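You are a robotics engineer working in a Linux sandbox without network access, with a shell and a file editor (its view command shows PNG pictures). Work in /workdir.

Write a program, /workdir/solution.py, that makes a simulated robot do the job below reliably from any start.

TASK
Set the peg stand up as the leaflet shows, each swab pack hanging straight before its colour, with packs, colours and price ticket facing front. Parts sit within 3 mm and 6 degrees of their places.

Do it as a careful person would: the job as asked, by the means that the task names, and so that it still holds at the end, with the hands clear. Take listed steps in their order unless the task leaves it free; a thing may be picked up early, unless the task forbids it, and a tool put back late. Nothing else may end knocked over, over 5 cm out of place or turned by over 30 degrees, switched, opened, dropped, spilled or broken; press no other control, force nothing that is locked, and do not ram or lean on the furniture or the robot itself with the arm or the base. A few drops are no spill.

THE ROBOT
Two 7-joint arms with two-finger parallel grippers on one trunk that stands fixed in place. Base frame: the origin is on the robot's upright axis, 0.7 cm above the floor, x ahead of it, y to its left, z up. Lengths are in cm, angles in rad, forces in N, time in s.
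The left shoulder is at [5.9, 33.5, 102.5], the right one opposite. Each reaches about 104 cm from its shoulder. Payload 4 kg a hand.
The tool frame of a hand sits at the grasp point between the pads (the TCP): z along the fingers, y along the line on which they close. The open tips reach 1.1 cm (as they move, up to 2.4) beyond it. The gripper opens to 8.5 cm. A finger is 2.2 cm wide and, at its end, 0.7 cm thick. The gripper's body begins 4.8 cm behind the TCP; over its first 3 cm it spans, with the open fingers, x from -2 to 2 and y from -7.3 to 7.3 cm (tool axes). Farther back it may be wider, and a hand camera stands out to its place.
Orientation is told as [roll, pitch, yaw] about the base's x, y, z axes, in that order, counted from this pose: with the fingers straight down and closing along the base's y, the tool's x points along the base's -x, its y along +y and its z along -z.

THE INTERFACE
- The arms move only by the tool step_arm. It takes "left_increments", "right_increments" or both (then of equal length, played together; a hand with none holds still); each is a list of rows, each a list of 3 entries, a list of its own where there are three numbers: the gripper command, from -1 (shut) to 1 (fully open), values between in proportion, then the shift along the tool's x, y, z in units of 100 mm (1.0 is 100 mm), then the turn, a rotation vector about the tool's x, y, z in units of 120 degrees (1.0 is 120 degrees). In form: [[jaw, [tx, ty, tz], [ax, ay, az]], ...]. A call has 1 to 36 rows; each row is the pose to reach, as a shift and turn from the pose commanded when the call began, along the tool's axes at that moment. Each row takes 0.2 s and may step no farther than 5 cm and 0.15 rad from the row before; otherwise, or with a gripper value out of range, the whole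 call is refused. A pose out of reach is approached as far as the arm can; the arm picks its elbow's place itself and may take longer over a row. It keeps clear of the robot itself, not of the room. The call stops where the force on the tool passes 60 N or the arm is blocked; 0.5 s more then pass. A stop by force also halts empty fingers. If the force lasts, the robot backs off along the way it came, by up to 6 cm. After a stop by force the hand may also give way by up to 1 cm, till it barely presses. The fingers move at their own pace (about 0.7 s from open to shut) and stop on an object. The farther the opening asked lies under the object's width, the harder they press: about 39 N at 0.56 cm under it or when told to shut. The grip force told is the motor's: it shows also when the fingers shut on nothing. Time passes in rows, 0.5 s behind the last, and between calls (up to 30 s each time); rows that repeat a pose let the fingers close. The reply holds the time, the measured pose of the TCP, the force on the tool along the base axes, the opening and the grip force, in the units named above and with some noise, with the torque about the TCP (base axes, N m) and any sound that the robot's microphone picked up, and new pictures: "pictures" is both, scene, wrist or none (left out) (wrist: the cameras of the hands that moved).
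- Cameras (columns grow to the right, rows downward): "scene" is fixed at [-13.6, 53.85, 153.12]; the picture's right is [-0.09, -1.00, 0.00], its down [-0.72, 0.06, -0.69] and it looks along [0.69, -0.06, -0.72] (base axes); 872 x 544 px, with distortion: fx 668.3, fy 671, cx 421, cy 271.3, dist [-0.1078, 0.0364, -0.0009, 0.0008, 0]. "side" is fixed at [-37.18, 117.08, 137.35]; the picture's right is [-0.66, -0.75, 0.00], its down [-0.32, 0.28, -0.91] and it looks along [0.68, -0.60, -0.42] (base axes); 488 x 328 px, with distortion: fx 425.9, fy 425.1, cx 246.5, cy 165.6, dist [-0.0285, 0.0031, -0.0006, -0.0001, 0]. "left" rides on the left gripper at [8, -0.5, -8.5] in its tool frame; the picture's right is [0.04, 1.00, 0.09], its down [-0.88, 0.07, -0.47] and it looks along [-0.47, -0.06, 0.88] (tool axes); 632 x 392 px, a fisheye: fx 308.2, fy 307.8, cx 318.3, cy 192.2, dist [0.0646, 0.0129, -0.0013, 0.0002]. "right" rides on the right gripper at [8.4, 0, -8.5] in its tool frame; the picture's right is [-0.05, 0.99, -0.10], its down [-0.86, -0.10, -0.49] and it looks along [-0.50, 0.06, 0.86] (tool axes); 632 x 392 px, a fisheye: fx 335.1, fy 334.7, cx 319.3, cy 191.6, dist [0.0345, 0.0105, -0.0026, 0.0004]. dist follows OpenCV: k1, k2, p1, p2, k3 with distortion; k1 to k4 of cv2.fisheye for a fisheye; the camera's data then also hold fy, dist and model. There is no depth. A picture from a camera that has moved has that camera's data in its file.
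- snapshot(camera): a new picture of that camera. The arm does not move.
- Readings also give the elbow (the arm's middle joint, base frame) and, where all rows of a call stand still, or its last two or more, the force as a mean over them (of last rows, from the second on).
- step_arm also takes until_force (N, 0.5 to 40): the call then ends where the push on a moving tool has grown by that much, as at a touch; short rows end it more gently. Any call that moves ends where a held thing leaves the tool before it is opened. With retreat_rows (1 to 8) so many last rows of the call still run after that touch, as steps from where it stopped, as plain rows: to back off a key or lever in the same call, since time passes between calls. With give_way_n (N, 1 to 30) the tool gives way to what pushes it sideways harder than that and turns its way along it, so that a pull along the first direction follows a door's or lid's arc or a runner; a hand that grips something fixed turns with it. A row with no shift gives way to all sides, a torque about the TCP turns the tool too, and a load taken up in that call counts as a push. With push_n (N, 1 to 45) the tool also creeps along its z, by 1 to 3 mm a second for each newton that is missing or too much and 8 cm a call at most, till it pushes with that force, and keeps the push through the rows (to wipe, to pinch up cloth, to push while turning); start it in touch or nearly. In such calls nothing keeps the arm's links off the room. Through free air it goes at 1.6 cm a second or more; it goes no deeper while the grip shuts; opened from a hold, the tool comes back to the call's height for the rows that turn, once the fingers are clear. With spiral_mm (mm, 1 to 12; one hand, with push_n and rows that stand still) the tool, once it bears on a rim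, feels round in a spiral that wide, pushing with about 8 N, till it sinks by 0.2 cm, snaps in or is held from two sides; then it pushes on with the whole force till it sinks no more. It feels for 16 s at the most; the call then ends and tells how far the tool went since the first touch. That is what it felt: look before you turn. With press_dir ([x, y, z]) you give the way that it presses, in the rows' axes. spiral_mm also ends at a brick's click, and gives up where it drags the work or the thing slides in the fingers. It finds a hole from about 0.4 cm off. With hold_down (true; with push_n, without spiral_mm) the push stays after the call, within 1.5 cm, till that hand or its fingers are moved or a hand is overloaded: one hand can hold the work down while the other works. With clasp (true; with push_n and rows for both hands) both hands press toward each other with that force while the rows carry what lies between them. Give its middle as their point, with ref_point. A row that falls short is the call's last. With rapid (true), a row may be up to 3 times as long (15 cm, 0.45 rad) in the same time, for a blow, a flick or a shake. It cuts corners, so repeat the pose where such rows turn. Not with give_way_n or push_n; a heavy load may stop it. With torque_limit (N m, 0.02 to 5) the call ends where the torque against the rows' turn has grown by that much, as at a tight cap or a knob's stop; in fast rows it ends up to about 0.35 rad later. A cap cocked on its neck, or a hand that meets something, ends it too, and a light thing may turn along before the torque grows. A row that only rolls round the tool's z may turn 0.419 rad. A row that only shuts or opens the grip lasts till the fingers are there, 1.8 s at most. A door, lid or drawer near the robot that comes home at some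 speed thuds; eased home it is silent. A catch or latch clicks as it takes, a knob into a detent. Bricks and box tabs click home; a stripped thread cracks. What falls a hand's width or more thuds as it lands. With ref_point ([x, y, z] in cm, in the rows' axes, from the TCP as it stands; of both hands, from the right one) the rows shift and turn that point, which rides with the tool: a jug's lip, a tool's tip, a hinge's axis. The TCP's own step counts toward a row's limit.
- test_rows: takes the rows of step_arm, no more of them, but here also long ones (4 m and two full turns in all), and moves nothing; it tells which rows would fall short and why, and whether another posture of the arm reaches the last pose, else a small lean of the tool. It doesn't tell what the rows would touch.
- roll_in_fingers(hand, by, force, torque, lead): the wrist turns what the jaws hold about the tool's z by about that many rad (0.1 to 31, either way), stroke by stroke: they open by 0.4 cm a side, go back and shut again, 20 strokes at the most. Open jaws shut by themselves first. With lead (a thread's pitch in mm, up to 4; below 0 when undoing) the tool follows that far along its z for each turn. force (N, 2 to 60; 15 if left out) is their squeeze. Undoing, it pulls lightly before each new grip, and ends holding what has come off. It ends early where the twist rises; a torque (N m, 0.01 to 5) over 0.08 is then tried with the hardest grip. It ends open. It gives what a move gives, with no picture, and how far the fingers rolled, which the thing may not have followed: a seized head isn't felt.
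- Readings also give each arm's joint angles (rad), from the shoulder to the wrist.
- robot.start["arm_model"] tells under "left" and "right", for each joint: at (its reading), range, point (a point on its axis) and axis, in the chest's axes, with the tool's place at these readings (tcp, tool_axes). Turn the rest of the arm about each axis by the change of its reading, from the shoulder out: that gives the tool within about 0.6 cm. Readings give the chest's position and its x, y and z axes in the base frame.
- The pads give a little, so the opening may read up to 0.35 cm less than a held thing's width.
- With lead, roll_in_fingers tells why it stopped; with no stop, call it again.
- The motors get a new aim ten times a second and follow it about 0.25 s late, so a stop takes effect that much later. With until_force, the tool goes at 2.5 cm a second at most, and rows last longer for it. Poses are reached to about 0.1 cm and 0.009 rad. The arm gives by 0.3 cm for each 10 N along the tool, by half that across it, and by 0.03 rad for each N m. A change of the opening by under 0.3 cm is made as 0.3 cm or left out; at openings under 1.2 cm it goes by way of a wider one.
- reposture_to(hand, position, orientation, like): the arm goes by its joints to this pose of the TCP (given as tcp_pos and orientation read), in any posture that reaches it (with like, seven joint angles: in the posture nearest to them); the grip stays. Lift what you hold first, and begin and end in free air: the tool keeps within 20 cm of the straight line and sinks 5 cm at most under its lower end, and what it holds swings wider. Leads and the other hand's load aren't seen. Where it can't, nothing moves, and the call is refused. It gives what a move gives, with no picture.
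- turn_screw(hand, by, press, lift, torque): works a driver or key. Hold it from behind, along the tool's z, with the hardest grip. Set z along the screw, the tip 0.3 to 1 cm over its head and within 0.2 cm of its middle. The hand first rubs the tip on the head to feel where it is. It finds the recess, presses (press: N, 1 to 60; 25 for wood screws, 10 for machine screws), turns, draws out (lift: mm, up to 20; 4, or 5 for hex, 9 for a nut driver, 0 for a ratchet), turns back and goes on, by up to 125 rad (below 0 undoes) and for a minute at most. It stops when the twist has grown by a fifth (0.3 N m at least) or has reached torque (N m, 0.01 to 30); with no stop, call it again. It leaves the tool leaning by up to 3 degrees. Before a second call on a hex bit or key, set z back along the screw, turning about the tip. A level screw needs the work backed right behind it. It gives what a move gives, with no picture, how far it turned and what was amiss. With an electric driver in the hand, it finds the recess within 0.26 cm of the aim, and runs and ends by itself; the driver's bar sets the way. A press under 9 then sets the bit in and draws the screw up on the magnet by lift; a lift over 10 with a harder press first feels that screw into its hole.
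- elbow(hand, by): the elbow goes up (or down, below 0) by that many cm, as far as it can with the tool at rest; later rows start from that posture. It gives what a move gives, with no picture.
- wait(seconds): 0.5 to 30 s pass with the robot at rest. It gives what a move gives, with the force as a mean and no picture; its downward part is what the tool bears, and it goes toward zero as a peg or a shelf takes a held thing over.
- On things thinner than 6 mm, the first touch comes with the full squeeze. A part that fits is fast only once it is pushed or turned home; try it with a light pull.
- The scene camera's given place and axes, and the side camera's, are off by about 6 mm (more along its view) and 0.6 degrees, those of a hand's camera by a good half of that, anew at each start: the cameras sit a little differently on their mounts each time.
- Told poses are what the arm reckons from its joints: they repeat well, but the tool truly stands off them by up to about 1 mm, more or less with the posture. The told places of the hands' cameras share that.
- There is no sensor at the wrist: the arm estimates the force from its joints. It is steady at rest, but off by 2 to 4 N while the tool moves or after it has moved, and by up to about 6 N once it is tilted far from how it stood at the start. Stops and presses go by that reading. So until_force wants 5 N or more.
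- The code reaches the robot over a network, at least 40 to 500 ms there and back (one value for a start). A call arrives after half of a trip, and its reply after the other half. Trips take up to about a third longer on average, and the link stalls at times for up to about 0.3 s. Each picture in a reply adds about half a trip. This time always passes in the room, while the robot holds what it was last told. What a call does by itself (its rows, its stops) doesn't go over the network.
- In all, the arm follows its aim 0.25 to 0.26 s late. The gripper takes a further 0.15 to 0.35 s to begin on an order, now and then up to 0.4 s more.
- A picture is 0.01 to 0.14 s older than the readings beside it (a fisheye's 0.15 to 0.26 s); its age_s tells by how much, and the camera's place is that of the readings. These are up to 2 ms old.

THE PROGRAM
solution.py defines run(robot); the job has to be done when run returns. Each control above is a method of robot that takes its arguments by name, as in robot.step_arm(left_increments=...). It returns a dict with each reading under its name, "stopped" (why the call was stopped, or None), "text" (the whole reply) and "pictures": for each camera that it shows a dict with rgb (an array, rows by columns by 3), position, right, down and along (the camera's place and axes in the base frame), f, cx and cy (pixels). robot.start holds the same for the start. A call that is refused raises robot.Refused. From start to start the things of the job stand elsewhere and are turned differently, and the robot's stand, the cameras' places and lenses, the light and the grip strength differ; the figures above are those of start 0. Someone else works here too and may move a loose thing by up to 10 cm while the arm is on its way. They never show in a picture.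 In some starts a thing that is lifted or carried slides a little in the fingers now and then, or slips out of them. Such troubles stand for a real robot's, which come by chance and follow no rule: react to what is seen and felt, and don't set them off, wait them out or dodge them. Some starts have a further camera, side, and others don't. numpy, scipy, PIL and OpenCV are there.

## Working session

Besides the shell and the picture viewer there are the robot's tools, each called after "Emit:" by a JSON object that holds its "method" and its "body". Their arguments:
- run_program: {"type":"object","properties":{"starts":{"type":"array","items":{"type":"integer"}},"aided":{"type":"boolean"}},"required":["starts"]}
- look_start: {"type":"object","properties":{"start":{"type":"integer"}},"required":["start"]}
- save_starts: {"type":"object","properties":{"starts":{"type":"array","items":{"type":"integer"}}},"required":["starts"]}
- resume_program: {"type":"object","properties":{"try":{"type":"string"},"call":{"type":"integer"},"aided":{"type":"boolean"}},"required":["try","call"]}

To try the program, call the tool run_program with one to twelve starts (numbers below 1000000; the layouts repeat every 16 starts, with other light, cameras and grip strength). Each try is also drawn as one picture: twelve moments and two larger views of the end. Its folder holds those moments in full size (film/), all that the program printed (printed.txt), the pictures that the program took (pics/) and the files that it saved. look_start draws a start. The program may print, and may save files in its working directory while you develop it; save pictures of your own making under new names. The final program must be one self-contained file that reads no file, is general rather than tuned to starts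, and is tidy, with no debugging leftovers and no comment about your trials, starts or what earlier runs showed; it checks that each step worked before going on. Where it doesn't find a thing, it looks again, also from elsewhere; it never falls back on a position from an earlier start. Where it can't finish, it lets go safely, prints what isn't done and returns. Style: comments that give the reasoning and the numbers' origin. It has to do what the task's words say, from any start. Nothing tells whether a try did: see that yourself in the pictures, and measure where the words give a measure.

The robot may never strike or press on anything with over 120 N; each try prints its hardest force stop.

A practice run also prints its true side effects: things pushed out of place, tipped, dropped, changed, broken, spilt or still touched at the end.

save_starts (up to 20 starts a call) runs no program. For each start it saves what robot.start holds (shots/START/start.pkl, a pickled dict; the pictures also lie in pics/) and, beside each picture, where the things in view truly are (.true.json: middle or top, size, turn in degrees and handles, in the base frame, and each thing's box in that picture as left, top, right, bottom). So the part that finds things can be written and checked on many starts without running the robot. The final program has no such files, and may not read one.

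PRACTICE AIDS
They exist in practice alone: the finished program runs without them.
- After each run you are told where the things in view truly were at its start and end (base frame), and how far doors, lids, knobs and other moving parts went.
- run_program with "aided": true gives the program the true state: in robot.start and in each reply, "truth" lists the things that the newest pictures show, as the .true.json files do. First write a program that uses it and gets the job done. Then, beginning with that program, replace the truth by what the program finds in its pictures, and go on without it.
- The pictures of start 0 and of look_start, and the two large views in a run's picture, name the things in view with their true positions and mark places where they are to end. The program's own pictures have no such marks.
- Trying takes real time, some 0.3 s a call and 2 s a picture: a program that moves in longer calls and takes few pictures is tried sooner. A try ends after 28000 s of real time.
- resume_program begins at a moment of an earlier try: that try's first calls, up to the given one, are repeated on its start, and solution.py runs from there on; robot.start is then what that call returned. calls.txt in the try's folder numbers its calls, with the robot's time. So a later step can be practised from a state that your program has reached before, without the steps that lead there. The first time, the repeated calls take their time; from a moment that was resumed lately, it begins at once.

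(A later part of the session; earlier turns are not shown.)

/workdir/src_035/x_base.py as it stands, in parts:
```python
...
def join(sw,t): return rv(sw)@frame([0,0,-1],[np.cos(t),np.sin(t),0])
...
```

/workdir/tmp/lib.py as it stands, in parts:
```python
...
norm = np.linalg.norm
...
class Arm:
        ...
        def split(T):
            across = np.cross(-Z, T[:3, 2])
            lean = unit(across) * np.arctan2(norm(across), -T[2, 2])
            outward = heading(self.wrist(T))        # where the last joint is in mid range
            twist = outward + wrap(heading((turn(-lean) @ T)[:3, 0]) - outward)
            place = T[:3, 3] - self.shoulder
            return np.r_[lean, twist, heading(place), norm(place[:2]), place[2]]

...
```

Emit:
{"method": "run_program", "body": {"starts": [508,509,510,511,512,513,514,515,516,517,518,519]}}

```text
start 508: the program ran to its end; ended at 672 s after 358 calls; force stops 0; side effects: none; picture: runs/036_start508/film.png
truly, at the start (base frame, cm): back panel middle [45.0, 67.6, 82.0], turned 130.0 degrees; peg hook middle [25.6, 59.4, 74.8], turned -104.0 degrees; blue swab pack middle [59.0, 24.9, 78.3], turned -50.0 degrees; peg hook middle [34.5, 52.5, 74.8], turned 91.0 degrees; green swab pack middle [71.5, 21.1, 78.3], turned -49.0 degrees; peg hook middle [38.0, 33.6, 73.1], turned -149.0 degrees; orange swab pack middle [69.9, 34.0, 78.3], turned -50.0 degrees; price ticket middle [39.5, 63.0, 74.9], turned 130.0 degrees; stand foot middle [53.4, 43.6, 74.2], turned -50.0 degrees; peg stand board middle [53.4, 43.6, 73.8], turned -50.0 degrees
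truly, at the end (base frame, cm): back panel middle [55.9, 45.8, 82.6], turned -50.0 degrees; peg hook middle [54.0, 44.2, 90.1], turned -50.0 degrees; blue swab pack middle [49.5, 48.5, 84.8], turned -50.0 degrees; peg hook middle [58.1, 39.4, 90.1], turned -50.0 degrees; green swab pack middle [53.5, 43.8, 84.8], turned -50.0 degrees; peg hook middle [50.0, 49.0, 90.1], turned -50.0 degrees; orange swab pack middle [57.7, 39.1, 84.8], turned -49.0 degrees; price ticket middle [49.8, 40.7, 76.0], turned -50.0 degrees; stand foot middle [53.4, 43.6, 74.2], turned -50.0 degrees; peg stand board middle [53.4, 43.6, 73.8], turned -50.0 degrees; peg stand leaflet middle [87.9, 45.3, 85.4], turned -52.0 degrees
ticket: the arm did not get over its goal
The peg stand is set up.

start 509: the program ran to its end; ended at 665 s after 334 calls; force stops 0; side effects: none; picture: runs/036_start509/film.png
truly, at the start (base frame, cm): back panel middle [31.9, 77.4, 82.1], turned 136.0 degrees; peg hook middle [20.5, 67.5, 75.0], turned -147.0 degrees; blue swab pack middle [49.8, 36.7, 78.5], turned -44.0 degrees; peg hook middle [11.8, 74.5, 75.0], turned -169.0 degrees; green swab pack middle [62.4, 34.2, 78.5], turned -44.0 degrees; peg hook middle [45.8, 67.8, 75.0], turned -157.0 degrees; orange swab pack middle [59.6, 46.8, 78.5], turned -44.0 degrees; price ticket middle [27.0, 72.4, 75.1], turned 136.0 degrees; stand foot middle [42.4, 54.7, 74.4], turned -44.0 degrees; peg stand board middle [42.4, 54.7, 74.0], turned -44.0 degrees
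truly, at the end (base frame, cm): back panel middle [44.8, 56.9, 82.7], turned -44.0 degrees; peg hook middle [43.1, 55.2, 90.1], turned -44.0 degrees; blue swab pack middle [38.2, 59.0, 84.9], turned -44.0 degrees; peg hook middle [38.7, 59.5, 90.1], turned -44.0 degrees; green swab pack middle [42.7, 54.7, 84.9], turned -44.0 degrees; peg hook middle [47.5, 50.9, 90.1], turned -44.0 degrees; orange swab pack middle [47.0, 50.4, 84.9], turned -43.0 degrees; price ticket middle [39.4, 51.4, 76.2], turned -44.0 degrees; stand foot middle [42.5, 54.6, 74.4], turned -44.0 degrees; peg stand board middle [42.4, 54.7, 74.0], turned -44.0 degrees
The peg stand is set up.

start 510: the program ran to its end; ended at 1005 s after 455 calls; force stops 0; side effects: none; picture: runs/036_start510/film.png
truly, at the start (base frame, cm): back panel middle [32.7, 71.4, 81.8], turned 139.0 degrees; peg hook middle [9.3, 60.7, 72.8], turned -63.0 degrees; blue swab pack middle [53.3, 32.8, 78.1], turned -42.0 degrees; peg hook middle [29.4, 42.9, 72.8], turned -36.0 degrees; green swab pack middle [66.3, 30.8, 78.1], turned -42.0 degrees; peg hook middle [22.9, 59.7, 74.5], turned 173.0 degrees; orange swab pack middle [62.9, 43.5, 78.1], turned -42.0 degrees; price ticket middle [28.5, 68.3, 74.6], turned 138.0 degrees; stand foot middle [45.0, 50.8, 73.9], turned -42.0 degrees; peg stand board middle [45.0, 50.8, 73.5], turned -42.0 degrees
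truly, at the end (base frame, cm): back panel middle [47.3, 53.3, 82.4], turned -42.0 degrees; peg hook middle [41.0, 55.6, 89.9], turned -42.0 degrees; blue swab pack middle [40.6, 55.1, 84.6], turned -42.0 degrees; peg hook middle [50.4, 47.2, 89.9], turned -42.0 degrees; green swab pack middle [45.4, 51.1, 84.6], turned -42.0 degrees; peg hook middle [45.7, 51.5, 89.9], turned -42.0 degrees; orange swab pack middle [50.0, 46.8, 84.6], turned -41.0 degrees; price ticket middle [42.0, 47.4, 75.8], turned -42.0 degrees; stand foot middle [45.1, 50.8, 73.9], turned -42.0 degrees; peg stand board middle [45.1, 50.9, 73.5], turned -42.0 degrees
hook: there is no way to take it as it lies
hook: there is no way to take it as it lies
The peg stand is set up.

start 511: the program ran to its end; ended at 579 s after 328 calls; force stops 0; side effects: none; picture: runs/036_start511/film.png
truly, at the start (base frame, cm): back panel middle [30.3, 75.7, 82.2], turned 141.0 degrees; peg hook middle [33.6, 44.5, 75.0], turned 46.0 degrees; blue swab pack middle [52.3, 36.4, 78.5], turned -39.0 degrees; peg hook middle [34.7, 48.3, 75.0], turned -130.0 degrees; green swab pack middle [65.3, 35.0, 78.5], turned -39.0 degrees; peg hook middle [18.2, 56.9, 75.0], turned 43.0 degrees; orange swab pack middle [61.2, 47.5, 78.5], turned -39.0 degrees; price ticket middle [25.8, 70.2, 75.1], turned 141.0 degrees; stand foot middle [43.1, 53.8, 74.4], turned -39.0 degrees; peg stand board middle [43.1, 53.8, 74.0], turned -39.0 degrees
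truly, at the end (base frame, cm): back panel middle [45.2, 56.3, 82.8], turned -39.0 degrees; peg hook middle [43.6, 54.5, 90.3], turned -39.0 degrees; blue swab pack middle [38.4, 57.9, 85.0], turned -39.0 degrees; peg hook middle [38.8, 58.4, 90.3], turned -39.0 degrees; green swab pack middle [43.2, 54.0, 85.0], turned -39.0 degrees; peg hook middle [48.5, 50.6, 90.3], turned -39.0 degrees; orange swab pack middle [48.1, 50.0, 85.0], turned -39.0 degrees; price ticket middle [40.2, 50.2, 76.2], turned -39.0 degrees; stand foot middle [43.1, 53.8, 74.4], turned -39.0 degrees; peg stand board middle [43.1, 53.8, 74.0], turned -39.0 degrees; peg stand leaflet middle [76.3, 67.7, 85.6], turned -52.0 degrees
The peg stand is set up.

start 512: the program ran to its end; ended at 601 s after 350 calls; force stops 0; side effects: none; picture: runs/036_start512/film.png
truly, at the start (base frame, cm): back panel middle [43.6, 68.6, 81.6], turned 131.0 degrees; peg hook middle [32.4, 43.4, 74.1], turned -29.0 degrees; blue swab pack middle [59.1, 24.1, 77.7], turned -49.0 degrees; peg hook middle [30.5, 68.1, 74.1], turned 130.0 degrees; green swab pack middle [72.3, 20.5, 77.7], turned -49.0 degrees; peg hook middle [51.3, 26.4, 74.1], turned 63.0 degrees; orange swab pack middle [70.3, 34.0, 77.7], turned -49.0 degrees; price ticket middle [38.0, 63.7, 74.1], turned 131.0 degrees; stand foot middle [52.8, 43.7, 73.5], turned -49.0 degrees; peg stand board middle [52.8, 43.7, 73.0], turned -49.0 degrees
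truly, at the end (base frame, cm): back panel middle [55.4, 45.9, 82.2], turned -49.0 degrees; peg hook middle [53.6, 44.2, 90.0], turned -49.0 degrees; blue swab pack middle [48.7, 48.7, 84.5], turned -49.0 degrees; peg hook middle [57.9, 39.3, 90.0], turned -49.0 degrees; green swab pack middle [53.0, 43.7, 84.5], turned -49.0 degrees; peg hook middle [49.2, 49.2, 90.0], turned -49.0 degrees; orange swab pack middle [57.4, 38.9, 84.5], turned -49.0 degrees; price ticket middle [49.3, 40.6, 75.3], turned -49.0 degrees; stand foot middle [52.8, 43.7, 73.5], turned -49.0 degrees; peg stand board middle [52.8, 43.7, 73.0], turned -49.0 degrees
ticket: the arm did not get over its goal
The peg stand is set up.

start 513: the program ran to its end; ended at 584 s after 327 calls; force stops 0; side effects: none; picture: runs/036_start513/film.png
truly, at the start (base frame, cm): back panel middle [39.8, 78.0, 82.1], turned 133.0 degrees; peg hook middle [37.6, 53.8, 74.7], turned -165.0 degrees; blue swab pack middle [58.3, 34.7, 78.3], turned -48.0 degrees; peg hook middle [24.1, 74.8, 74.7], turned 154.0 degrees; green swab pack middle [71.2, 31.2, 78.3], turned -48.0 degrees; peg hook middle [31.6, 57.4, 74.7], turned -35.0 degrees; orange swab pack middle [69.2, 44.4, 78.3], turned -48.0 degrees; price ticket middle [37.2, 73.2, 74.8], turned 132.0 degrees
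truly, at the end (base frame, cm): back panel middle [54.5, 56.0, 82.7], turned -48.0 degrees; peg hook middle [48.3, 59.1, 90.4], turned -48.0 degrees; blue swab pack middle [47.7, 58.6, 85.0], turned -48.0 degrees; peg hook middle [56.9, 49.6, 90.4], turned -48.0 degrees; green swab pack middle [52.2, 54.0, 85.0], turned -48.0 degrees; peg hook middle [52.6, 54.3, 90.4], turned -48.0 degrees; orange swab pack middle [56.4, 49.1, 85.0], turned -48.0 degrees; price ticket middle [48.5, 50.6, 76.0], turned -48.0 degrees; stand foot middle [52.0, 53.7, 74.1], turned -48.0 degrees; peg stand board middle [52.0, 53.8, 73.7], turned -48.0 degrees; peg stand leaflet middle [86.2, 63.3, 85.3], turned -56.0 degrees
The peg stand is set up.

start 514: the program ran to its end; ended at 722 s after 343 calls; force stops 0; side effects: none; picture: runs/036_start514/film.png
truly, at the start (base frame, cm): back panel middle [38.3, 74.0, 81.3], turned 136.0 degrees; peg hook middle [28.3, 52.4, 73.9], turned 47.0 degrees; blue swab pack middle [56.7, 32.0, 77.5], turned -44.0 degrees; peg hook middle [26.8, 62.3, 74.7], turned -44.0 degrees; green swab pack middle [69.8, 29.4, 77.5], turned -44.0 degrees; peg hook middle [31.4, 46.3, 72.2], turned -15.0 degrees; orange swab pack middle [66.9, 42.4, 77.5], turned -44.0 degrees; price ticket middle [33.2, 68.8, 74.0], turned 136.0 degrees; stand foot middle [49.2, 50.6, 73.3], turned -44.0 degrees; peg stand board middle [49.2, 50.6, 72.9], turned -44.0 degrees
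truly, at the end (base frame, cm): back panel middle [51.5, 53.0, 81.9], turned -44.0 degrees; peg hook middle [54.3, 46.8, 89.5], turned -44.0 degrees; blue swab pack middle [44.7, 55.2, 84.1], turned -45.0 degrees; peg hook middle [49.7, 51.2, 89.5], turned -44.0 degrees; green swab pack middle [49.2, 50.7, 84.1], turned -45.0 degrees; peg hook middle [45.2, 55.7, 89.5], turned -44.0 degrees; orange swab pack middle [53.7, 46.2, 84.1], turned -44.0 degrees; price ticket middle [45.9, 47.2, 75.2], turned -44.0 degrees; stand foot middle [49.1, 50.5, 73.3], turned -44.0 degrees; peg stand board middle [49.1, 50.5, 72.9], turned -44.0 degrees; peg stand leaflet middle [80.6, 57.6, 84.5], turned -39.0 degrees
The peg stand is set up.

start 515: the program ran to its end; ended at 724 s after 386 calls; force stops 0; side effects: none; picture: runs/036_start515/film.png
truly, at the start (base frame, cm): back panel middle [46.5, 70.4, 80.8], turned 129.0 degrees; peg hook middle [23.4, 73.1, 72.8], turned -164.0 degrees; blue swab pack middle [59.7, 28.1, 77.1], turned -51.0 degrees; peg hook middle [64.6, 50.0, 73.7], turned 19.0 degrees; green swab pack middle [72.0, 24.3, 77.1], turned -51.0 degrees; peg hook middle [44.7, 35.2, 73.7], turned -23.0 degrees; orange swab pack middle [70.6, 37.0, 77.1], turned -51.0 degrees; price ticket middle [41.0, 66.0, 73.8], turned 129.0 degrees; stand foot middle [54.4, 46.7, 73.1], turned -51.0 degrees; peg stand board middle [54.4, 46.7, 72.7], turned -51.0 degrees
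truly, at the end (base frame, cm): back panel middle [56.9, 48.7, 81.3], turned -51.0 degrees; peg hook middle [51.2, 52.0, 88.7], turned -51.0 degrees; blue swab pack middle [50.6, 51.5, 83.5], turned -51.0 degrees; peg hook middle [55.1, 47.2, 88.7], turned -51.0 degrees; green swab pack middle [54.6, 46.8, 83.5], turned -51.0 degrees; peg hook middle [59.0, 42.5, 88.7], turned -51.0 degrees; orange swab pack middle [58.5, 42.0, 83.5], turned -50.0 degrees; price ticket middle [50.9, 43.9, 74.9], turned -51.0 degrees; stand foot middle [54.4, 46.7, 73.1], turned -51.0 degrees; peg stand board middle [54.4, 46.7, 72.7], turned -51.0 degrees
panel: the arm stopped in row 5 (left hand): the held thing left the tool; the commanded pose is now the measured one
hook: the arm stopped in row 19 (left hand): the held thing left the tool; the commanded pose is now the measured one
hook: the arm stopped in row 9 (left hand): the held thing left the tool; the commanded pose is now the measured one
The peg stand is set up.

start 516: the program ran to its end; ended at 571 s after 323 calls; force stops 0; side effects: none; picture: runs/036_start516/film.png
truly, at the start (base frame, cm): back panel middle [42.0, 76.2, 83.0], turned 131.0 degrees; peg hook middle [25.6, 78.2, 75.4], turned 159.0 degrees; blue swab pack middle [57.6, 31.4, 79.1], turned -48.0 degrees; peg hook middle [25.5, 60.7, 75.4], turned 1.0 degrees; green swab pack middle [70.8, 27.6, 79.1], turned -49.0 degrees; peg hook middle [36.4, 57.1, 75.4], turned -66.0 degrees; orange swab pack middle [68.9, 41.2, 79.1], turned -49.0 degrees; price ticket middle [36.3, 71.2, 75.5], turned 131.0 degrees; stand foot middle [51.3, 51.1, 74.8], turned -49.0 degrees; peg stand board middle [51.3, 51.1, 74.4],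 turned -49.0 degrees
truly, at the end (base frame, cm): back panel middle [53.9, 53.3, 83.6], turned -49.0 degrees; peg hook middle [56.3, 46.7, 91.5], turned -49.0 degrees; blue swab pack middle [47.2, 56.1, 86.0], turned -49.0 degrees; peg hook middle [52.0, 51.6, 91.5], turned -49.0 degrees; green swab pack middle [51.5, 51.1, 86.0], turned -48.0 degrees; peg hook middle [47.7, 56.5, 91.5], turned -49.0 degrees; orange swab pack middle [55.9, 46.2, 86.0], turned -49.0 degrees; price ticket middle [47.7, 47.9, 76.7], turned -49.0 degrees; stand foot middle [51.3, 51.0, 74.8], turned -49.0 degrees; peg stand board middle [51.3, 51.1, 74.4], turned -49.0 degrees
The peg stand is set up.

start 517: the program ran to its end; ended at 867 s after 404 calls; force stops 0; side effects: none; picture: runs/036_start517/film.png
truly, at the start (base frame, cm): back panel middle [48.0, 71.9, 82.3], turned 129.0 degrees; peg hook middle [32.4, 72.9, 74.6], turned 24.0 degrees; blue swab pack middle [61.2, 29.7, 78.7], turned -51.0 degrees; peg hook middle [31.1, 51.8, 73.5], turned -73.0 degrees; green swab pack middle [73.5, 25.8, 78.7], turned -51.0 degrees; peg hook middle [63.4, 56.0, 75.2], turned -148.0 degrees; orange swab pack middle [72.1, 38.5, 78.7], turned -51.0 degrees; price ticket middle [42.6, 67.5, 75.3], turned 129.0 degrees; stand foot middle [55.9, 48.2, 74.7], turned -51.0 degrees; peg stand board middle [55.9, 48.2, 74.2], turned -51.0 degrees
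truly, at the end (base frame, cm): back panel middle [58.5, 50.2, 82.9], turned -50.0 degrees; peg hook middle [60.6, 43.9, 90.2], turned -50.0 degrees; blue swab pack middle [52.2, 52.9, 85.1], turned -51.0 degrees; peg hook middle [52.8, 53.4, 90.2], turned -50.0 degrees; green swab pack middle [56.2, 48.3, 85.1], turned -51.0 degrees; peg hook middle [56.7, 48.7, 90.2], turned -50.0 degrees; orange swab pack middle [60.1, 43.5, 85.1], turned -51.0 degrees; price ticket middle [52.5, 45.4, 76.4], turned -51.0 degrees; stand foot middle [56.0, 48.2, 74.7], turned -50.0 degrees; peg stand board middle [56.0, 48.2, 74.2], turned -51.0 degrees; peg stand leaflet middle [91.4, 57.5, 85.9], turned -53.0 degrees
hook: the fingers did not close on it
ticket: the arm stopped in row 30 (left hand): the held thing left the tool; the commanded pose is now the measured one
ticket: row 1 steps farther than a row can; nothing moved
The peg stand is set up.

start 518: the program ran to its end; ended at 696 s after 368 calls; force stops 0; side effects: none; picture: runs/036_start518/film.png
truly, at the start (base frame, cm): back panel middle [48.8, 72.9, 82.0], turned 129.0 degrees; peg hook middle [34.7, 81.5, 73.0], turned -70.0 degrees; blue swab pack middle [62.3, 29.7, 78.3], turned -51.0 degrees; peg hook middle [26.6, 69.2, 74.7], turned -112.0 degrees; green swab pack middle [74.8, 25.7, 78.3], turned -51.0 degrees; peg hook middle [39.4, 43.7, 73.0], turned -67.0 degrees; orange swab pack middle [73.4, 38.8, 78.3], turned -51.0 degrees; price ticket middle [43.3, 68.4, 74.8], turned 129.0 degrees; stand foot middle [56.9, 48.7, 74.2], turned -51.0 degrees; peg stand board middle [56.9, 48.7, 73.7], turned -51.0 degrees
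truly, at the end (base frame, cm): back panel middle [59.5, 50.7, 82.6], turned -51.0 degrees; peg hook middle [53.6, 54.0, 90.1], turned -51.0 degrees; blue swab pack middle [53.0, 53.5, 84.8], turned -51.0 degrees; peg hook middle [57.6, 49.2, 90.1], turned -51.0 degrees; green swab pack middle [57.1, 48.8, 84.8], turned -50.0 degrees; peg hook middle [61.6, 44.3, 90.1], turned -51.0 degrees; orange swab pack middle [61.1, 43.9, 84.8], turned -50.0 degrees; price ticket middle [53.4, 45.8, 76.0], turned -51.0 degrees; stand foot middle [56.9, 48.7, 74.2], turned -51.0 degrees; peg stand board middle [56.9, 48.7, 73.7], turned -51.0 degrees
ticket: the arm did not get over its goal
The peg stand is set up.

start 519: the program ran to its end; ended at 813 s after 410 calls; force stops 0; side effects: none; picture: runs/036_start519/film.png
truly, at the start (base frame, cm): back panel middle [36.6, 71.6, 81.4], turned 136.0 degrees; peg hook middle [16.3, 59.8, 73.4], turned -179.0 degrees; blue swab pack middle [55.5, 30.3, 77.7], turned -44.0 degrees; peg hook middle [32.4, 48.6, 74.1], turned -53.0 degrees; green swab pack middle [68.4, 27.9, 77.7], turned -44.0 degrees; peg hook middle [23.2, 77.8, 72.4], turned -111.0 degrees; orange swab pack middle [65.4, 40.7, 77.7], turned -44.0 degrees; price ticket middle [31.6, 66.4, 74.2], turned 136.0 degrees; stand foot middle [47.7, 48.5, 73.5], turned -44.0 degrees; peg stand board middle [47.7, 48.5, 73.1], turned -44.0 degrees
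truly, at the end (base frame, cm): back panel middle [49.9, 50.9, 82.0], turned -44.0 degrees; peg hook middle [52.7, 44.8, 89.5], turned -44.0 degrees; blue swab pack middle [43.1, 53.1, 84.2], turned -44.0 degrees; peg hook middle [48.2, 49.2, 89.5], turned -44.0 degrees; green swab pack middle [47.8, 48.8, 84.2], turned -44.0 degrees; peg hook middle [43.6, 53.6, 89.5], turned -44.0 degrees; orange swab pack middle [52.4, 44.5, 84.2], turned -44.0 degrees; price ticket middle [44.4, 45.2, 75.4], turned -44.0 degrees; stand foot middle [47.6, 48.5, 73.5], turned -44.0 degrees; peg stand board middle [47.7, 48.5, 73.1], turned -44.0 degrees; peg stand leaflet middle [81.4, 58.4, 84.7], turned -43.0 degrees
ticket: the arm stopped in row 23 (left hand): the held thing left the tool; the commanded pose is now the measured one
ticket: a pose is out of reach or taken up
ticket: a pose is out of reach or taken up
The peg stand is set up.
```

```bash
cd /workdir && ls runs/036_start508 runs/036_start508/film; cat tmp/fin.py; cp solution.py tmp/final_036.py; cp -r src src_036; head -c 600 runs/036_start508/printed.txt
```

```text
runs/036_start508:
calls.txt
film
film.png
pics
printed.txt
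solution.py

runs/036_start508/film:
00_0s.png
01_37s.png
02_61s.png
03_91s.png
04_116s.png
05_160s.png
06_218s.png
07_274s.png
08_349s.png
09_437s.png
10_540s.png
11_672s.png
# fin.py glob : final true offsets from nominal (board axes, cm) + digest of the log
import sys,pickle,glob,re,numpy as np
np.set_printoptions(precision=2,suppress=True,linewidth=200)
for d in sorted(glob.glob('/workdir/runs/'+sys.argv[1])):
    st,_,k,*_=pickle.load(open(d+'/cp_end.pkl','rb')); B=st['board'].copy(); L=pickle.load(open(d+'/log.pkl','rb')); T={}
    k=next((t['size'][0]/74 for e in L for t in e['truth'] if 'board' in t['name']),k)
    for e in L:
        for t in e['truth']:
            if t['name']=='stand foot': B[:3,3]=np.array(t['centre'])-(0,0,1.3*k)
            x=((np.array(t['centre'])-B[:3,3])@B[:3,:3])
            if t['name']!='peg hook': T[t['name']]=t
            elif x[2]>15 and e is not None and 'review' in e['tag']: T['hook%d'%round(x[0]/6.3)]=t
    s=''
    for n,nom in (('back panel',(0,3.5,10.1)),('hook-1',(-6.6,1,18.1)),('hook0',(0,1,18.1)),('hook1',(6.6,1,18.1)),('blue swab pack',0),('green swab pack',0),('orange swab pack',0),('price ticket',(0,-4.8,3.3))):
        if n not in T: continue
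        x=(np.array(T[n]['centre'])-B[:3,3])@B[:3,:3]; nom=nom or (6.6*np.clip(round(x[0]/6.3),-1,1),.24,12.57); o=x-np.array(nom)*k
        yaw=(T[n]['yaw']-np.degrees(np.arctan2(B[1,0],B[0,0]))+180)%360-180
        s+=' %s'%n[:2]+('--' if abs(o).max()>3 else '(%.0f,%.0f,%.0f;y%.0f t%s)'%(*(o*10).round()+0,round(yaw)+0,T[n]['tilt']))
    txt=open(d+'/dbg.txt').read(); g=''
    for l in txt.split('\n'):
        w=l.split()[2:]
        if not w: continue
        if w[0]=='=====': g+=' '+w[1][:2]+':'
        elif w[0] in('blocked','entered'): g+=w[0][0]
        elif w[0]=='tap': g+='T%.1f'%float(w[1])
        elif w[0]=='thread': g+='t' if w[1]=='True' else 'x'
        elif w[0]=='AGAIN': g+='A'
        elif w[0]=='TROUBLE': g+='!'
        elif w[0]=='chosen' and w[3]!='None': g+='R'
    print(d.split('/')[-1],s,'\n     ',g)
ticket: the arm did not get over its goal
The peg stand is set up.
```

View /workdir/runs/036_start519/film.png

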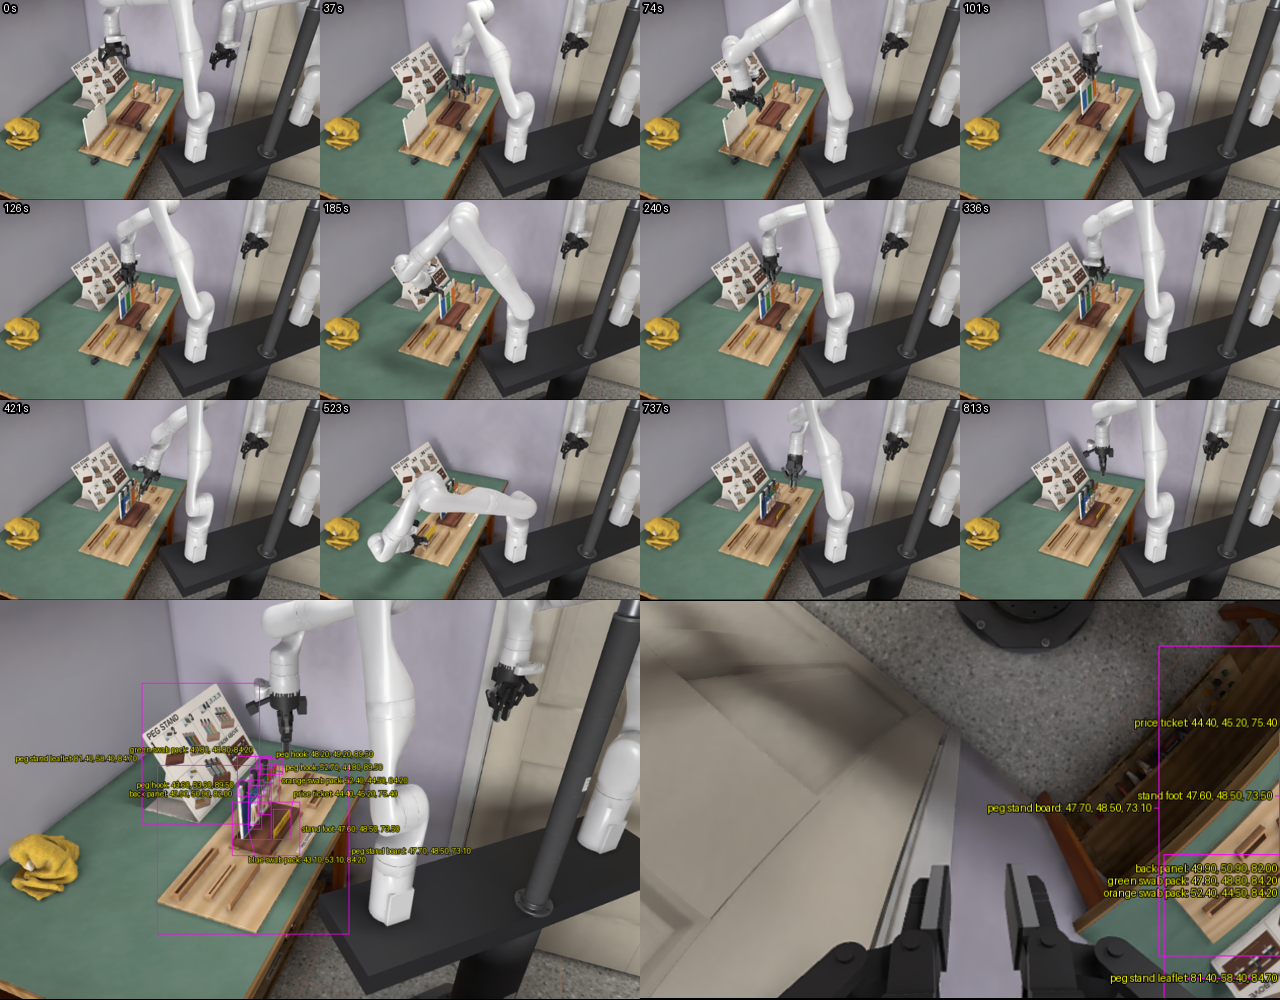

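```bash
cd /workdir/tmp && cat > meas.py <<'EOF'
# rows: start; green pack at start xy; board at start xy; foot xyz, yaw; panel; hook; blue; hook; green; hook; orange; ticket
import sys,numpy as np
for l in open(sys.argv[1]):
    v=np.array(l.replace(',',' ').split(),float); s=int(v[0]); k=np.linalg.norm(v[1:3]-v[3:5])/30.5
    foot=v[5:8]; P=v[9:].reshape(8,3)-foot; best=None
    for yaw in np.radians(v[8]+np.array([0.])):
        R=np.array([[np.cos(yaw),-np.sin(yaw),0],[np.sin(yaw),np.cos(yaw),0],[0,0,1]]); Q=P@R
        nom=np.array([(0,3.5,10.1),(0,1,18.1),(-6.6,.24,12.57),(0,1,18.1),(0,.24,12.57),(0,1,18.1),(6.6,.24,12.57),(0,-4.8,3.3)])
        for i in (1,3,5): nom[i,0]=6.6*round(Q[i,0]/6.3)
        o=10*(Q-k*nom)
    print(s,'k%.3f'%k,' '.join('%s(%.0f,%.0f,%.0f)'%(n,*(x.round()+0)) for n,x in zip('pa ho bl ho gr ho or ti'.split(),o)),'| max %.1f mm'%np.linalg.norm(o,axis=1).max())
EOF
cat > m036.txt <<'EOF'
508 71.5 21.1 53.4 43.6 53.4 43.6 74.2 -50 55.9 45.8 82.6 54.0 44.2 90.1 49.5 48.5 84.8 58.1 39.4 90.1 53.5 43.8 84.8 50.0 49.0 90.1 57.7 39.1 84.8 49.8 40.7 76.0
509 62.4 34.2 42.4 54.7 42.5 54.6 74.4 -44 44.8 56.9 82.7 43.1 55.2 90.1 38.2 59.0 84.9 38.7 59.5 90.1 42.7 54.7 84.9 47.5 50.9 90.1 47.0 50.4 84.9 39.4 51.4 76.2
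510 66.3 30.8 45.0 50.8 45.1 50.8 73.9 -42 47.3 53.3 82.4 41.0 55.6 89.9 40.6 55.1 84.6 50.4 47.2 89.9 45.4 51.1 84.6 45.7 51.5 89.9 50.0 46.8 84.6 42.0 47.4 75.8
511 65.3 35.0 43.1 53.8 43.1 53.8 74.4 -39 45.2 56.3 82.8 43.6 54.5 90.3 38.4 57.9 85.0 38.8 58.4 90.3 43.2 54.0 85.0 48.5 50.6 90.3 48.1 50.0 85.0 40.2 50.2 76.2
512 72.3 20.5 52.8 43.7 52.8 43.7 73.5 -49 55.4 45.9 82.2 53.6 44.2 90.0 48.7 48.7 84.5 57.9 39.3 90.0 53.0 43.7 84.5 49.2 49.2 90.0 57.4 38.9 84.5 49.3 40.6 75.3
513 71.2 31.2 52.0 53.8 52.0 53.7 74.1 -48 54.5 56.0 82.7 48.3 59.1 90.4 47.7 58.6 85.0 56.9 49.6 90.4 52.2 54.0 85.0 52.6 54.3 90.4 56.4 49.1 85.0 48.5 50.6 76.0
514 69.8 29.4 49.2 50.6 49.1 50.5 73.3 -44 51.5 53.0 81.9 54.3 46.8 89.5 44.7 55.2 84.1 49.7 51.2 89.5 49.2 50.7 84.1 45.2 55.7 89.5 53.7 46.2 84.1 45.9 47.2 75.2
515 72.0 24.3 54.4 46.7 54.4 46.7 73.1 -51 56.9 48.7 81.3 51.2 52.0 88.7 50.6 51.5 83.5 55.1 47.2 88.7 54.6 46.8 83.5 59.0 42.5 88.7 58.5 42.0 83.5 50.9 43.9 74.9
516 70.8 27.6 51.3 51.1 51.3 51.0 74.8 -49 53.9 53.3 83.6 56.3 46.7 91.5 47.2 56.1 86.0 52.0 51.6 91.5 51.5 51.1 86.0 47.7 56.5 91.5 55.9 46.2 86.0 47.7 47.9 76.7
517 73.5 25.8 55.9 48.2 56.0 48.2 74.7 -50.4 58.5 50.2 82.9 60.6 43.9 90.2 52.2 52.9 85.1 52.8 53.4 90.2 56.2 48.3 85.1 56.7 48.7 90.2 60.1 43.5 85.1 52.5 45.4 76.4
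518 74.8 25.7 56.9 48.7 56.9 48.7 74.2 -51 59.5 50.7 82.6 53.6 54.0 90.1 53.0 53.5 84.8 57.6 49.2 90.1 57.1 48.8 84.8 61.6 44.3 90.1 61.1 43.9 84.8 53.4 45.8 76.0
519 68.4 27.9 47.7 48.5 47.6 48.5 73.5 -44 49.9 50.9 82.0 52.7 44.8 89.5 43.1 53.1 84.2 48.2 49.2 89.5 47.8 48.8 84.2 43.6 53.6 89.5 52.4 44.5 84.2 44.4 45.2 75.4
EOF
python meas.py m036.txt; cd ../runs; grep -n -i -B6 -A6 "farther\|refus" 036_start517/calls.txt | cut -c1-200 | head -40; ls 036_start508/pics | tail -30 | tr '\n' ' '
```

```text
508 k0.947 pa(-1,0,-12) ho(-1,-1,-12) bl(0,-1,-13) ho(0,0,-12) gr(-1,0,-13) ho(-1,-1,-12) or(0,2,-13) ti(-1,-1,-13) | max 13.3 mm
509 k0.939 pa(1,0,-12) ho(0,-1,-13) bl(0,0,-13) ho(1,-1,-13) gr(1,0,-13) ho(0,-1,-13) or(0,-1,-13) ti(0,1,-13) | max 13.1 mm
510 k0.958 pa(0,0,-12) ho(1,-1,-13) bl(1,0,-13) ho(0,-1,-13) gr(0,2,-13) ho(0,0,-13) or(0,1,-13) ti(0,0,-13) | max 13.6 mm
511 k0.954 pa(1,-1,-12) ho(-1,-1,-14) bl(1,0,-14) ho(1,-1,-14) gr(0,0,-14) ho(-1,0,-14) or(0,0,-14) ti(0,0,-13) | max 13.9 mm
512 k0.994 pa(0,-1,-13) ho(1,-1,-15) bl(1,-1,-15) ho(1,0,-15) gr(1,-1,-15) ho(0,-1,-15) or(1,1,-15) ti(0,1,-15) | max 15.0 mm
513 k0.972 pa(0,0,-12) ho(-1,-1,-13) bl(-1,-2,-13) ho(-1,-1,-13) gr(-1,1,-13) ho(0,-1,-13) or(-1,0,-13) ti(0,0,-13) | max 13.3 mm
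514 k0.969 pa(0,1,-12) ho(-1,0,-13) bl(0,1,-14) ho(-1,0,-13) gr(-1,0,-14) ho(0,1,-13) or(-1,-1,-14) ti(0,1,-13) | max 13.9 mm
515 k0.934 pa(0,-1,-12) ho(0,-1,-13) bl(0,-2,-13) ho(1,-1,-13) gr(0,0,-13) ho(0,0,-13) or(1,0,-13) ti(0,0,-13) | max 13.5 mm
516 k1.001 pa(0,0,-13) ho(-1,0,-14) bl(1,0,-14) ho(0,-1,-14) gr(1,0,-14) ho(1,-1,-14) or(0,1,-14) ti(0,1,-14) | max 14.3 mm
517 k0.934 pa(1,-1,-12) ho(1,-1,-14) bl(1,-2,-13) ho(1,-1,-14) gr(1,0,-13) ho(1,-1,-14) or(1,-1,-13) ti(-1,0,-14) | max 14.1 mm
518 k0.956 pa(1,-1,-13) ho(1,-2,-14) bl(1,-2,-14) ho(1,-1,-14) gr(0,0,-14) ho(1,-1,-14) or(1,0,-14) ti(1,0,-14) | max 14.4 mm
519 k0.957 pa(0,0,-12) ho(-1,-1,-13) bl(-1,0,-13) ho(-1,0,-13) gr(-1,1,-13) ho(-1,-1,-13) or(-1,2,-13) ti(0,0,-13) | max 13.6 mm
349_left.json 349_left.png 356_left.json 356_left.png 360_left.json 360_left.png 366_left.json 366_left.png 373_left.json 373_left.png 376_left.json 376_left.png 380_left.json 380_left.png 387_left.json 387_left.png 389_left.json 389_left.png 391_left.json 391_left.png 393_left.json 393_left.png 395_left.json 395_left.png 397_left.json 397_left.png 399_left.json 399_left.png 401_left.json 401_left.png 
```

```bash
cd /workdir/tmp && sed -i 's/foot=v\[5:8\];/foot=v[5:8]-(0,0,1.3*k);/' meas.py && python meas.py m036.txt; cd ../runs; head -5 036_start517/calls.txt | cut -c1-250; grep -n "reposture" 036_start5{08,12,18}/calls.txt | cut -c1-250
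```

```text
508 k0.947 pa(-1,0,1) ho(-1,-1,0) bl(0,-1,-1) ho(0,0,0) gr(-1,0,-1) ho(-1,-1,0) or(0,2,-1) ti(-1,-1,-1) | max 1.9 mm
509 k0.939 pa(1,0,0) ho(0,-1,-1) bl(0,0,-1) ho(1,-1,-1) gr(1,0,-1) ho(0,-1,-1) or(0,-1,-1) ti(0,1,-1) | max 1.5 mm
510 k0.958 pa(0,0,1) ho(1,-1,-1) bl(1,0,-1) ho(0,-1,-1) gr(0,2,-1) ho(0,0,-1) or(0,1,-1) ti(0,0,0) | max 2.2 mm
511 k0.954 pa(1,-1,0) ho(-1,-1,-1) bl(1,0,-1) ho(1,-1,-1) gr(0,0,-1) ho(-1,0,-1) or(0,0,-1) ti(0,0,-1) | max 1.6 mm
512 k0.994 pa(0,-1,0) ho(1,-1,-2) bl(1,-1,-2) ho(1,0,-2) gr(1,-1,-2) ho(0,-1,-2) or(1,1,-2) ti(0,1,-2) | max 2.5 mm
513 k0.972 pa(0,0,0) ho(-1,-1,0) bl(-1,-2,-1) ho(-1,-1,0) gr(-1,1,-1) ho(0,-1,0) or(-1,0,-1) ti(0,0,0) | max 1.9 mm
514 k0.969 pa(0,1,1) ho(-1,0,-1) bl(0,1,-1) ho(-1,0,-1) gr(-1,0,-1) ho(0,1,-1) or(-1,-1,-1) ti(0,1,0) | max 2.1 mm
515 k0.934 pa(0,-1,0) ho(0,-1,-1) bl(0,-2,-1) ho(1,-1,-1) gr(0,0,-1) ho(0,0,-1) or(1,0,-1) ti(0,0,-1) | max 2.1 mm
516 k1.001 pa(0,0,0) ho(-1,0,-1) bl(1,0,-1) ho(0,-1,-1) gr(1,0,-1) ho(1,-1,-1) or(0,1,-1) ti(0,1,-1) | max 1.9 mm
517 k0.934 pa(1,-1,0) ho(1,-1,-2) bl(1,-2,-1) ho(1,-1,-2) gr(1,0,-1) ho(1,-1,-2) or(1,-1,-1) ti(-1,0,-2) | max 2.5 mm
518 k0.956 pa(1,-1,0) ho(1,-2,-2) bl(1,-2,-2) ho(1,-1,-2) gr(0,0,-2) ho(1,-1,-2) or(1,0,-2) ti(1,0,-1) | max 3.2 mm
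519 k0.957 pa(0,0,1) ho(-1,-1,-1) bl(-1,0,-1) ho(-1,0,-1) gr(-1,1,-1) ho(-1,-1,-1) or(-1,2,-1) ti(0,0,0) | max 2.6 mm
1 2.1 s step_arm
2 6.6 s step_arm
3 6.9 s snapshot
4 10.0 s step_arm
5 10.3 s snapshot
036_start508/calls.txt:188:188 384.1 s reposture_to
036_start508/calls.txt:328:328 612.7 s reposture_to
036_start512/calls.txt:163:163 288.2 s reposture_to
036_start512/calls.txt:281:281 472.9 s reposture_to
036_start512/calls.txt:290:290 491.9 s reposture_to
036_start512/calls.txt:320:320 544.3 s reposture_to
036_start518/calls.txt:148:148 298.6 s reposture_to
036_start518/calls.txt:181:181 354.2 s reposture_to
036_start518/calls.txt:338:338 633.6 s reposture_to
```

```bash
cd /workdir && sh mk.sh && cat src/z_dev.py | head -90 | cut -c1-220; cat tmp/dg.sh
```

```text
import pickle, time, traceback, os, inspect as _insp
np.set_printoptions(precision=3,suppress=True,linewidth=220)
_D=dict(n=0,t=0,pics=[],truth={},k=0,out=None)
def log(*a):
    if _D['out'] is None: _D['out']=open('dbg.txt','w')
    print('[%d %.0fs]'%(_D['n'],_D['t']),*[round(float(x),3) if isinstance(x,(float,np.floating)) else x for x in a],file=_D['out'],flush=True)
class Rec:
    def __init__(s,r): s._r=r; s.start=r.start; s.Refused=r.Refused
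    def __getattr__(s,name):
        f=getattr(s._r,name)
        def call(**k):
            _D['n']+=1
            try: d=f(**k)
            except s.Refused as e: log('   REFUSED',name,str(e)[:300]); raise
            _D['t']=d.get('time_s',_D['t'])
            if name=='snapshot':
                a=_D['job'].arm; _D['truth']=d.get('truth',[])
                _D['pics'].append(dict(tag='/'.join(x.function for x in _insp.stack(0)[2:6]),n=_D['n'],pic=d['pictures'][k['camera']],tool=a.tool,w=a.opening,truth=d.get('truth',[])))
            else:
                extra=[l for l in d['text'].split('\n') if not l.startswith(('left','right','time_s','chest'))]
                if d['stopped'] or extra: log('   >>',str(d['stopped'])[:50 if 'changed by as' in str(d['stopped']) else 200],[l[:150] for l in extra if str(d['stopped'])[:20] not in l])
            return d
        return call
def _crop(v,part,T,centre,half):
    c=v.pixels(apply(T,centre)[None])[0]; k=160/half
    A=np.array([[k,0,k*(half-c[0])],[0,k,k*(half-c[1])]]); im=cv2.warpAffine((255*(v.rgb*200/v.white/255).clip(0,1)**.7).astype(np.uint8)[:,:,::-1],A,(320,320),flags=cv2.INTER_CUBIC)
    P=apply(T,part.outline(apply(inv(T),v.camera[:3,3]))[0]); P=P[~v.fingers.hide(P,v.camera[:3,3])]
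    for p in v.pixels(P): cv2.circle(im,tuple(np.int32((A@np.r_[p,1])*16).tolist()),16,(255,0,255) if 'green' in part.name else (0,255,0),-1,cv2.LINE_AA,4)
    return im
def report(job,tag,thing,views,*more):
    T=thing.pose; C=thing.part.solid.corners(); c=(C.min(0)+C.max(0))/2 if "pack" not in thing.part.name else np.array([0,-.7,5.6])*job.kit.scale; mid=apply(T,c); key=thing.part.name.split()[0]
    tr=[t for t in _D['truth'] if key in t['name'].split()]; e=''
    if tr:
        t=min(tr,key=lambda t:norm(t['centre']-mid)); e='ERR %s yaw %.0f/%s tilt %.0f/%s'%(((mid-t['centre'])@job.board[:3,:3]).round(2),np.degrees(heading(T[:3,0])),t.get('yaw'),np.degrees(np.arccos(T[2,2].clip(-1,1))),
    L=inv(job.board)@T; log('#%d'%_D['k'],tag,thing.part.name,'m%.2f'%thing.merit,L[:3,3].round(2),np.degrees(rotvec(L)).round(1),*more,e)
    for v in views[:3]:
        px=v.pixels(apply(T,C)).clip(0,(632,392)); im=_crop(v,thing.part,T,c,np.clip(abs(px-v.pixels(mid[None])).max()*1.15,30,200))
        cv2.putText(im,'%d %s'%(_D['k'],tag),(3,14),0,.5,(0,255,255),1,cv2.LINE_AA); _D.setdefault('crops',[]).append((_D['k'],tag,thing.part.name,cv2.imencode('.jpg',im)[1]))
    _D['k']+=1
def checkpoint(job,name):
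    r=job.robot; job.robot=job.arm.robot=job.helper.robot=None
    for t in job.loose+job.built: t.__dict__.pop('dev',None)
    def flat(t): return None if t is None else (t.part.name,t.pose,t.merit)
    st={k:v for k,v in job.__dict__.items() if k not in('arm','helper','guest','kit','loose','built','load','grasp')}
    pickle.dump((st,job.arm.__dict__,job.kit.scale,[flat(t) for t in job.loose],[flat(t) for t in job.built],flat(job.load),_D['n']),open('cp_%s.pkl'%name,'wb'))
    job.robot=job.arm.robot=job.helper.robot=r; log('CHECKPOINT',name,'cpu %.0f'%time.process_time())
def restore(path,robot):
    st,arm,k,loose,built,load,n=pickle.load(open(path,'rb')); job=Job.__new__(Job); job.__dict__.update(st); job.arm=Arm.__new__(Arm); job.arm.__dict__.update(arm); job.kit=Kit(k)
    mk=lambda t:t and Thing(job.kit.named(t[0]),*t[1:]); job.loose=[mk(t) for t in loose]; job.built=[mk(t) for t in built]; job.load=mk(load); job.robot=job.arm.robot=robot; _D['n']=n
    return job
_run=run
def run(robot):
    robot=Rec(robot)
    try: _run(robot); _D['job'].look(); log('END')
    except Exception: log(traceback.format_exc()); raise
    finally:
        pickle.dump(_D['pics'],open('log.pkl','wb')); pickle.dump(_D.get('crops',[]),open('crops.pkl','wb')); checkpoint(_D['job'],'end')
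if RESUME.startswith('drop'):
    _todo=RESUME.split(':')[1].split(','); _play=Arm.play; _S={}
    def _dplay(arm,poses,**o):
        job=_D['job']; name=job.load and job.load.part.name.split()[0]
        if arm is job.arm and name in _todo and not job.grasp.rough and not o and any(x.function=='go' for x in _insp.stack(0)):
            rng=_S.setdefault('rng',np.random.default_rng(int(abs(arm.tool[0,3])*1000)))
            n=_S.setdefault('left',int(rng.uniform(.7 if 'flip' in RESUME else .1,1)*len(poses))+1); _S['left']-=len(poses)
            if n<=len(poses):
                del _S['left']; _todo.remove(name)
                if not _play(arm,poses[:n]): return False
                log('DROPPED',name,n,len(poses),apply(inv(job.board),job.held().pose[:3,3])); j=arm.jaw
                arm.jaw=2*(arm.opening+1.5)/8.5-1; _play(arm,[arm.aim]*3); arm.jaw=j; _play(arm,[arm.aim]*2); arm.stopped='dropped it (dev)'; return False
        return _play(arm,poses,**o)
    Arm.play=_dplay
if 'quit' in RESUME: STEPS=STEPS[:int(RESUME[-1])]
if 'flip' in RESUME:
    _find=Bench.find; _F=[1]; _sa=Handler.set_aside
    def _ffind(job,part,views,area):
        _find(job,part,views,area)
        for t in job.loose:
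            if t.part is part and part.name=='ticket' and _F and ('drop' in RESUME)!=t.standing:
                t.pose=t.pose@turn(np.pi*(Z if t.standing else Y),t.part.middle); log('FLIPPED')
    def _fsa(job):
        if job.load.part.name=='ticket': _F.clear()
        return _sa(job)
    Bench.find=_ffind; Handler.set_aside=_fsa
# dg.sh run from-regex [n]
grep -v "force on the to\|None \['stops\|reposture\|^  \|\] plan\|CHECKP\|low way\|\] slid\|\] upright\|\] home\|\] seen\| base " /workdir/runs/$1/dbg.txt | sed -n "/$2/,\$p" | sed 's/m1.00//; s/; the commanded pose is now the measured one//; s/  */ /g' | cut -c1-${4:-180} | head -${3:-40}
```

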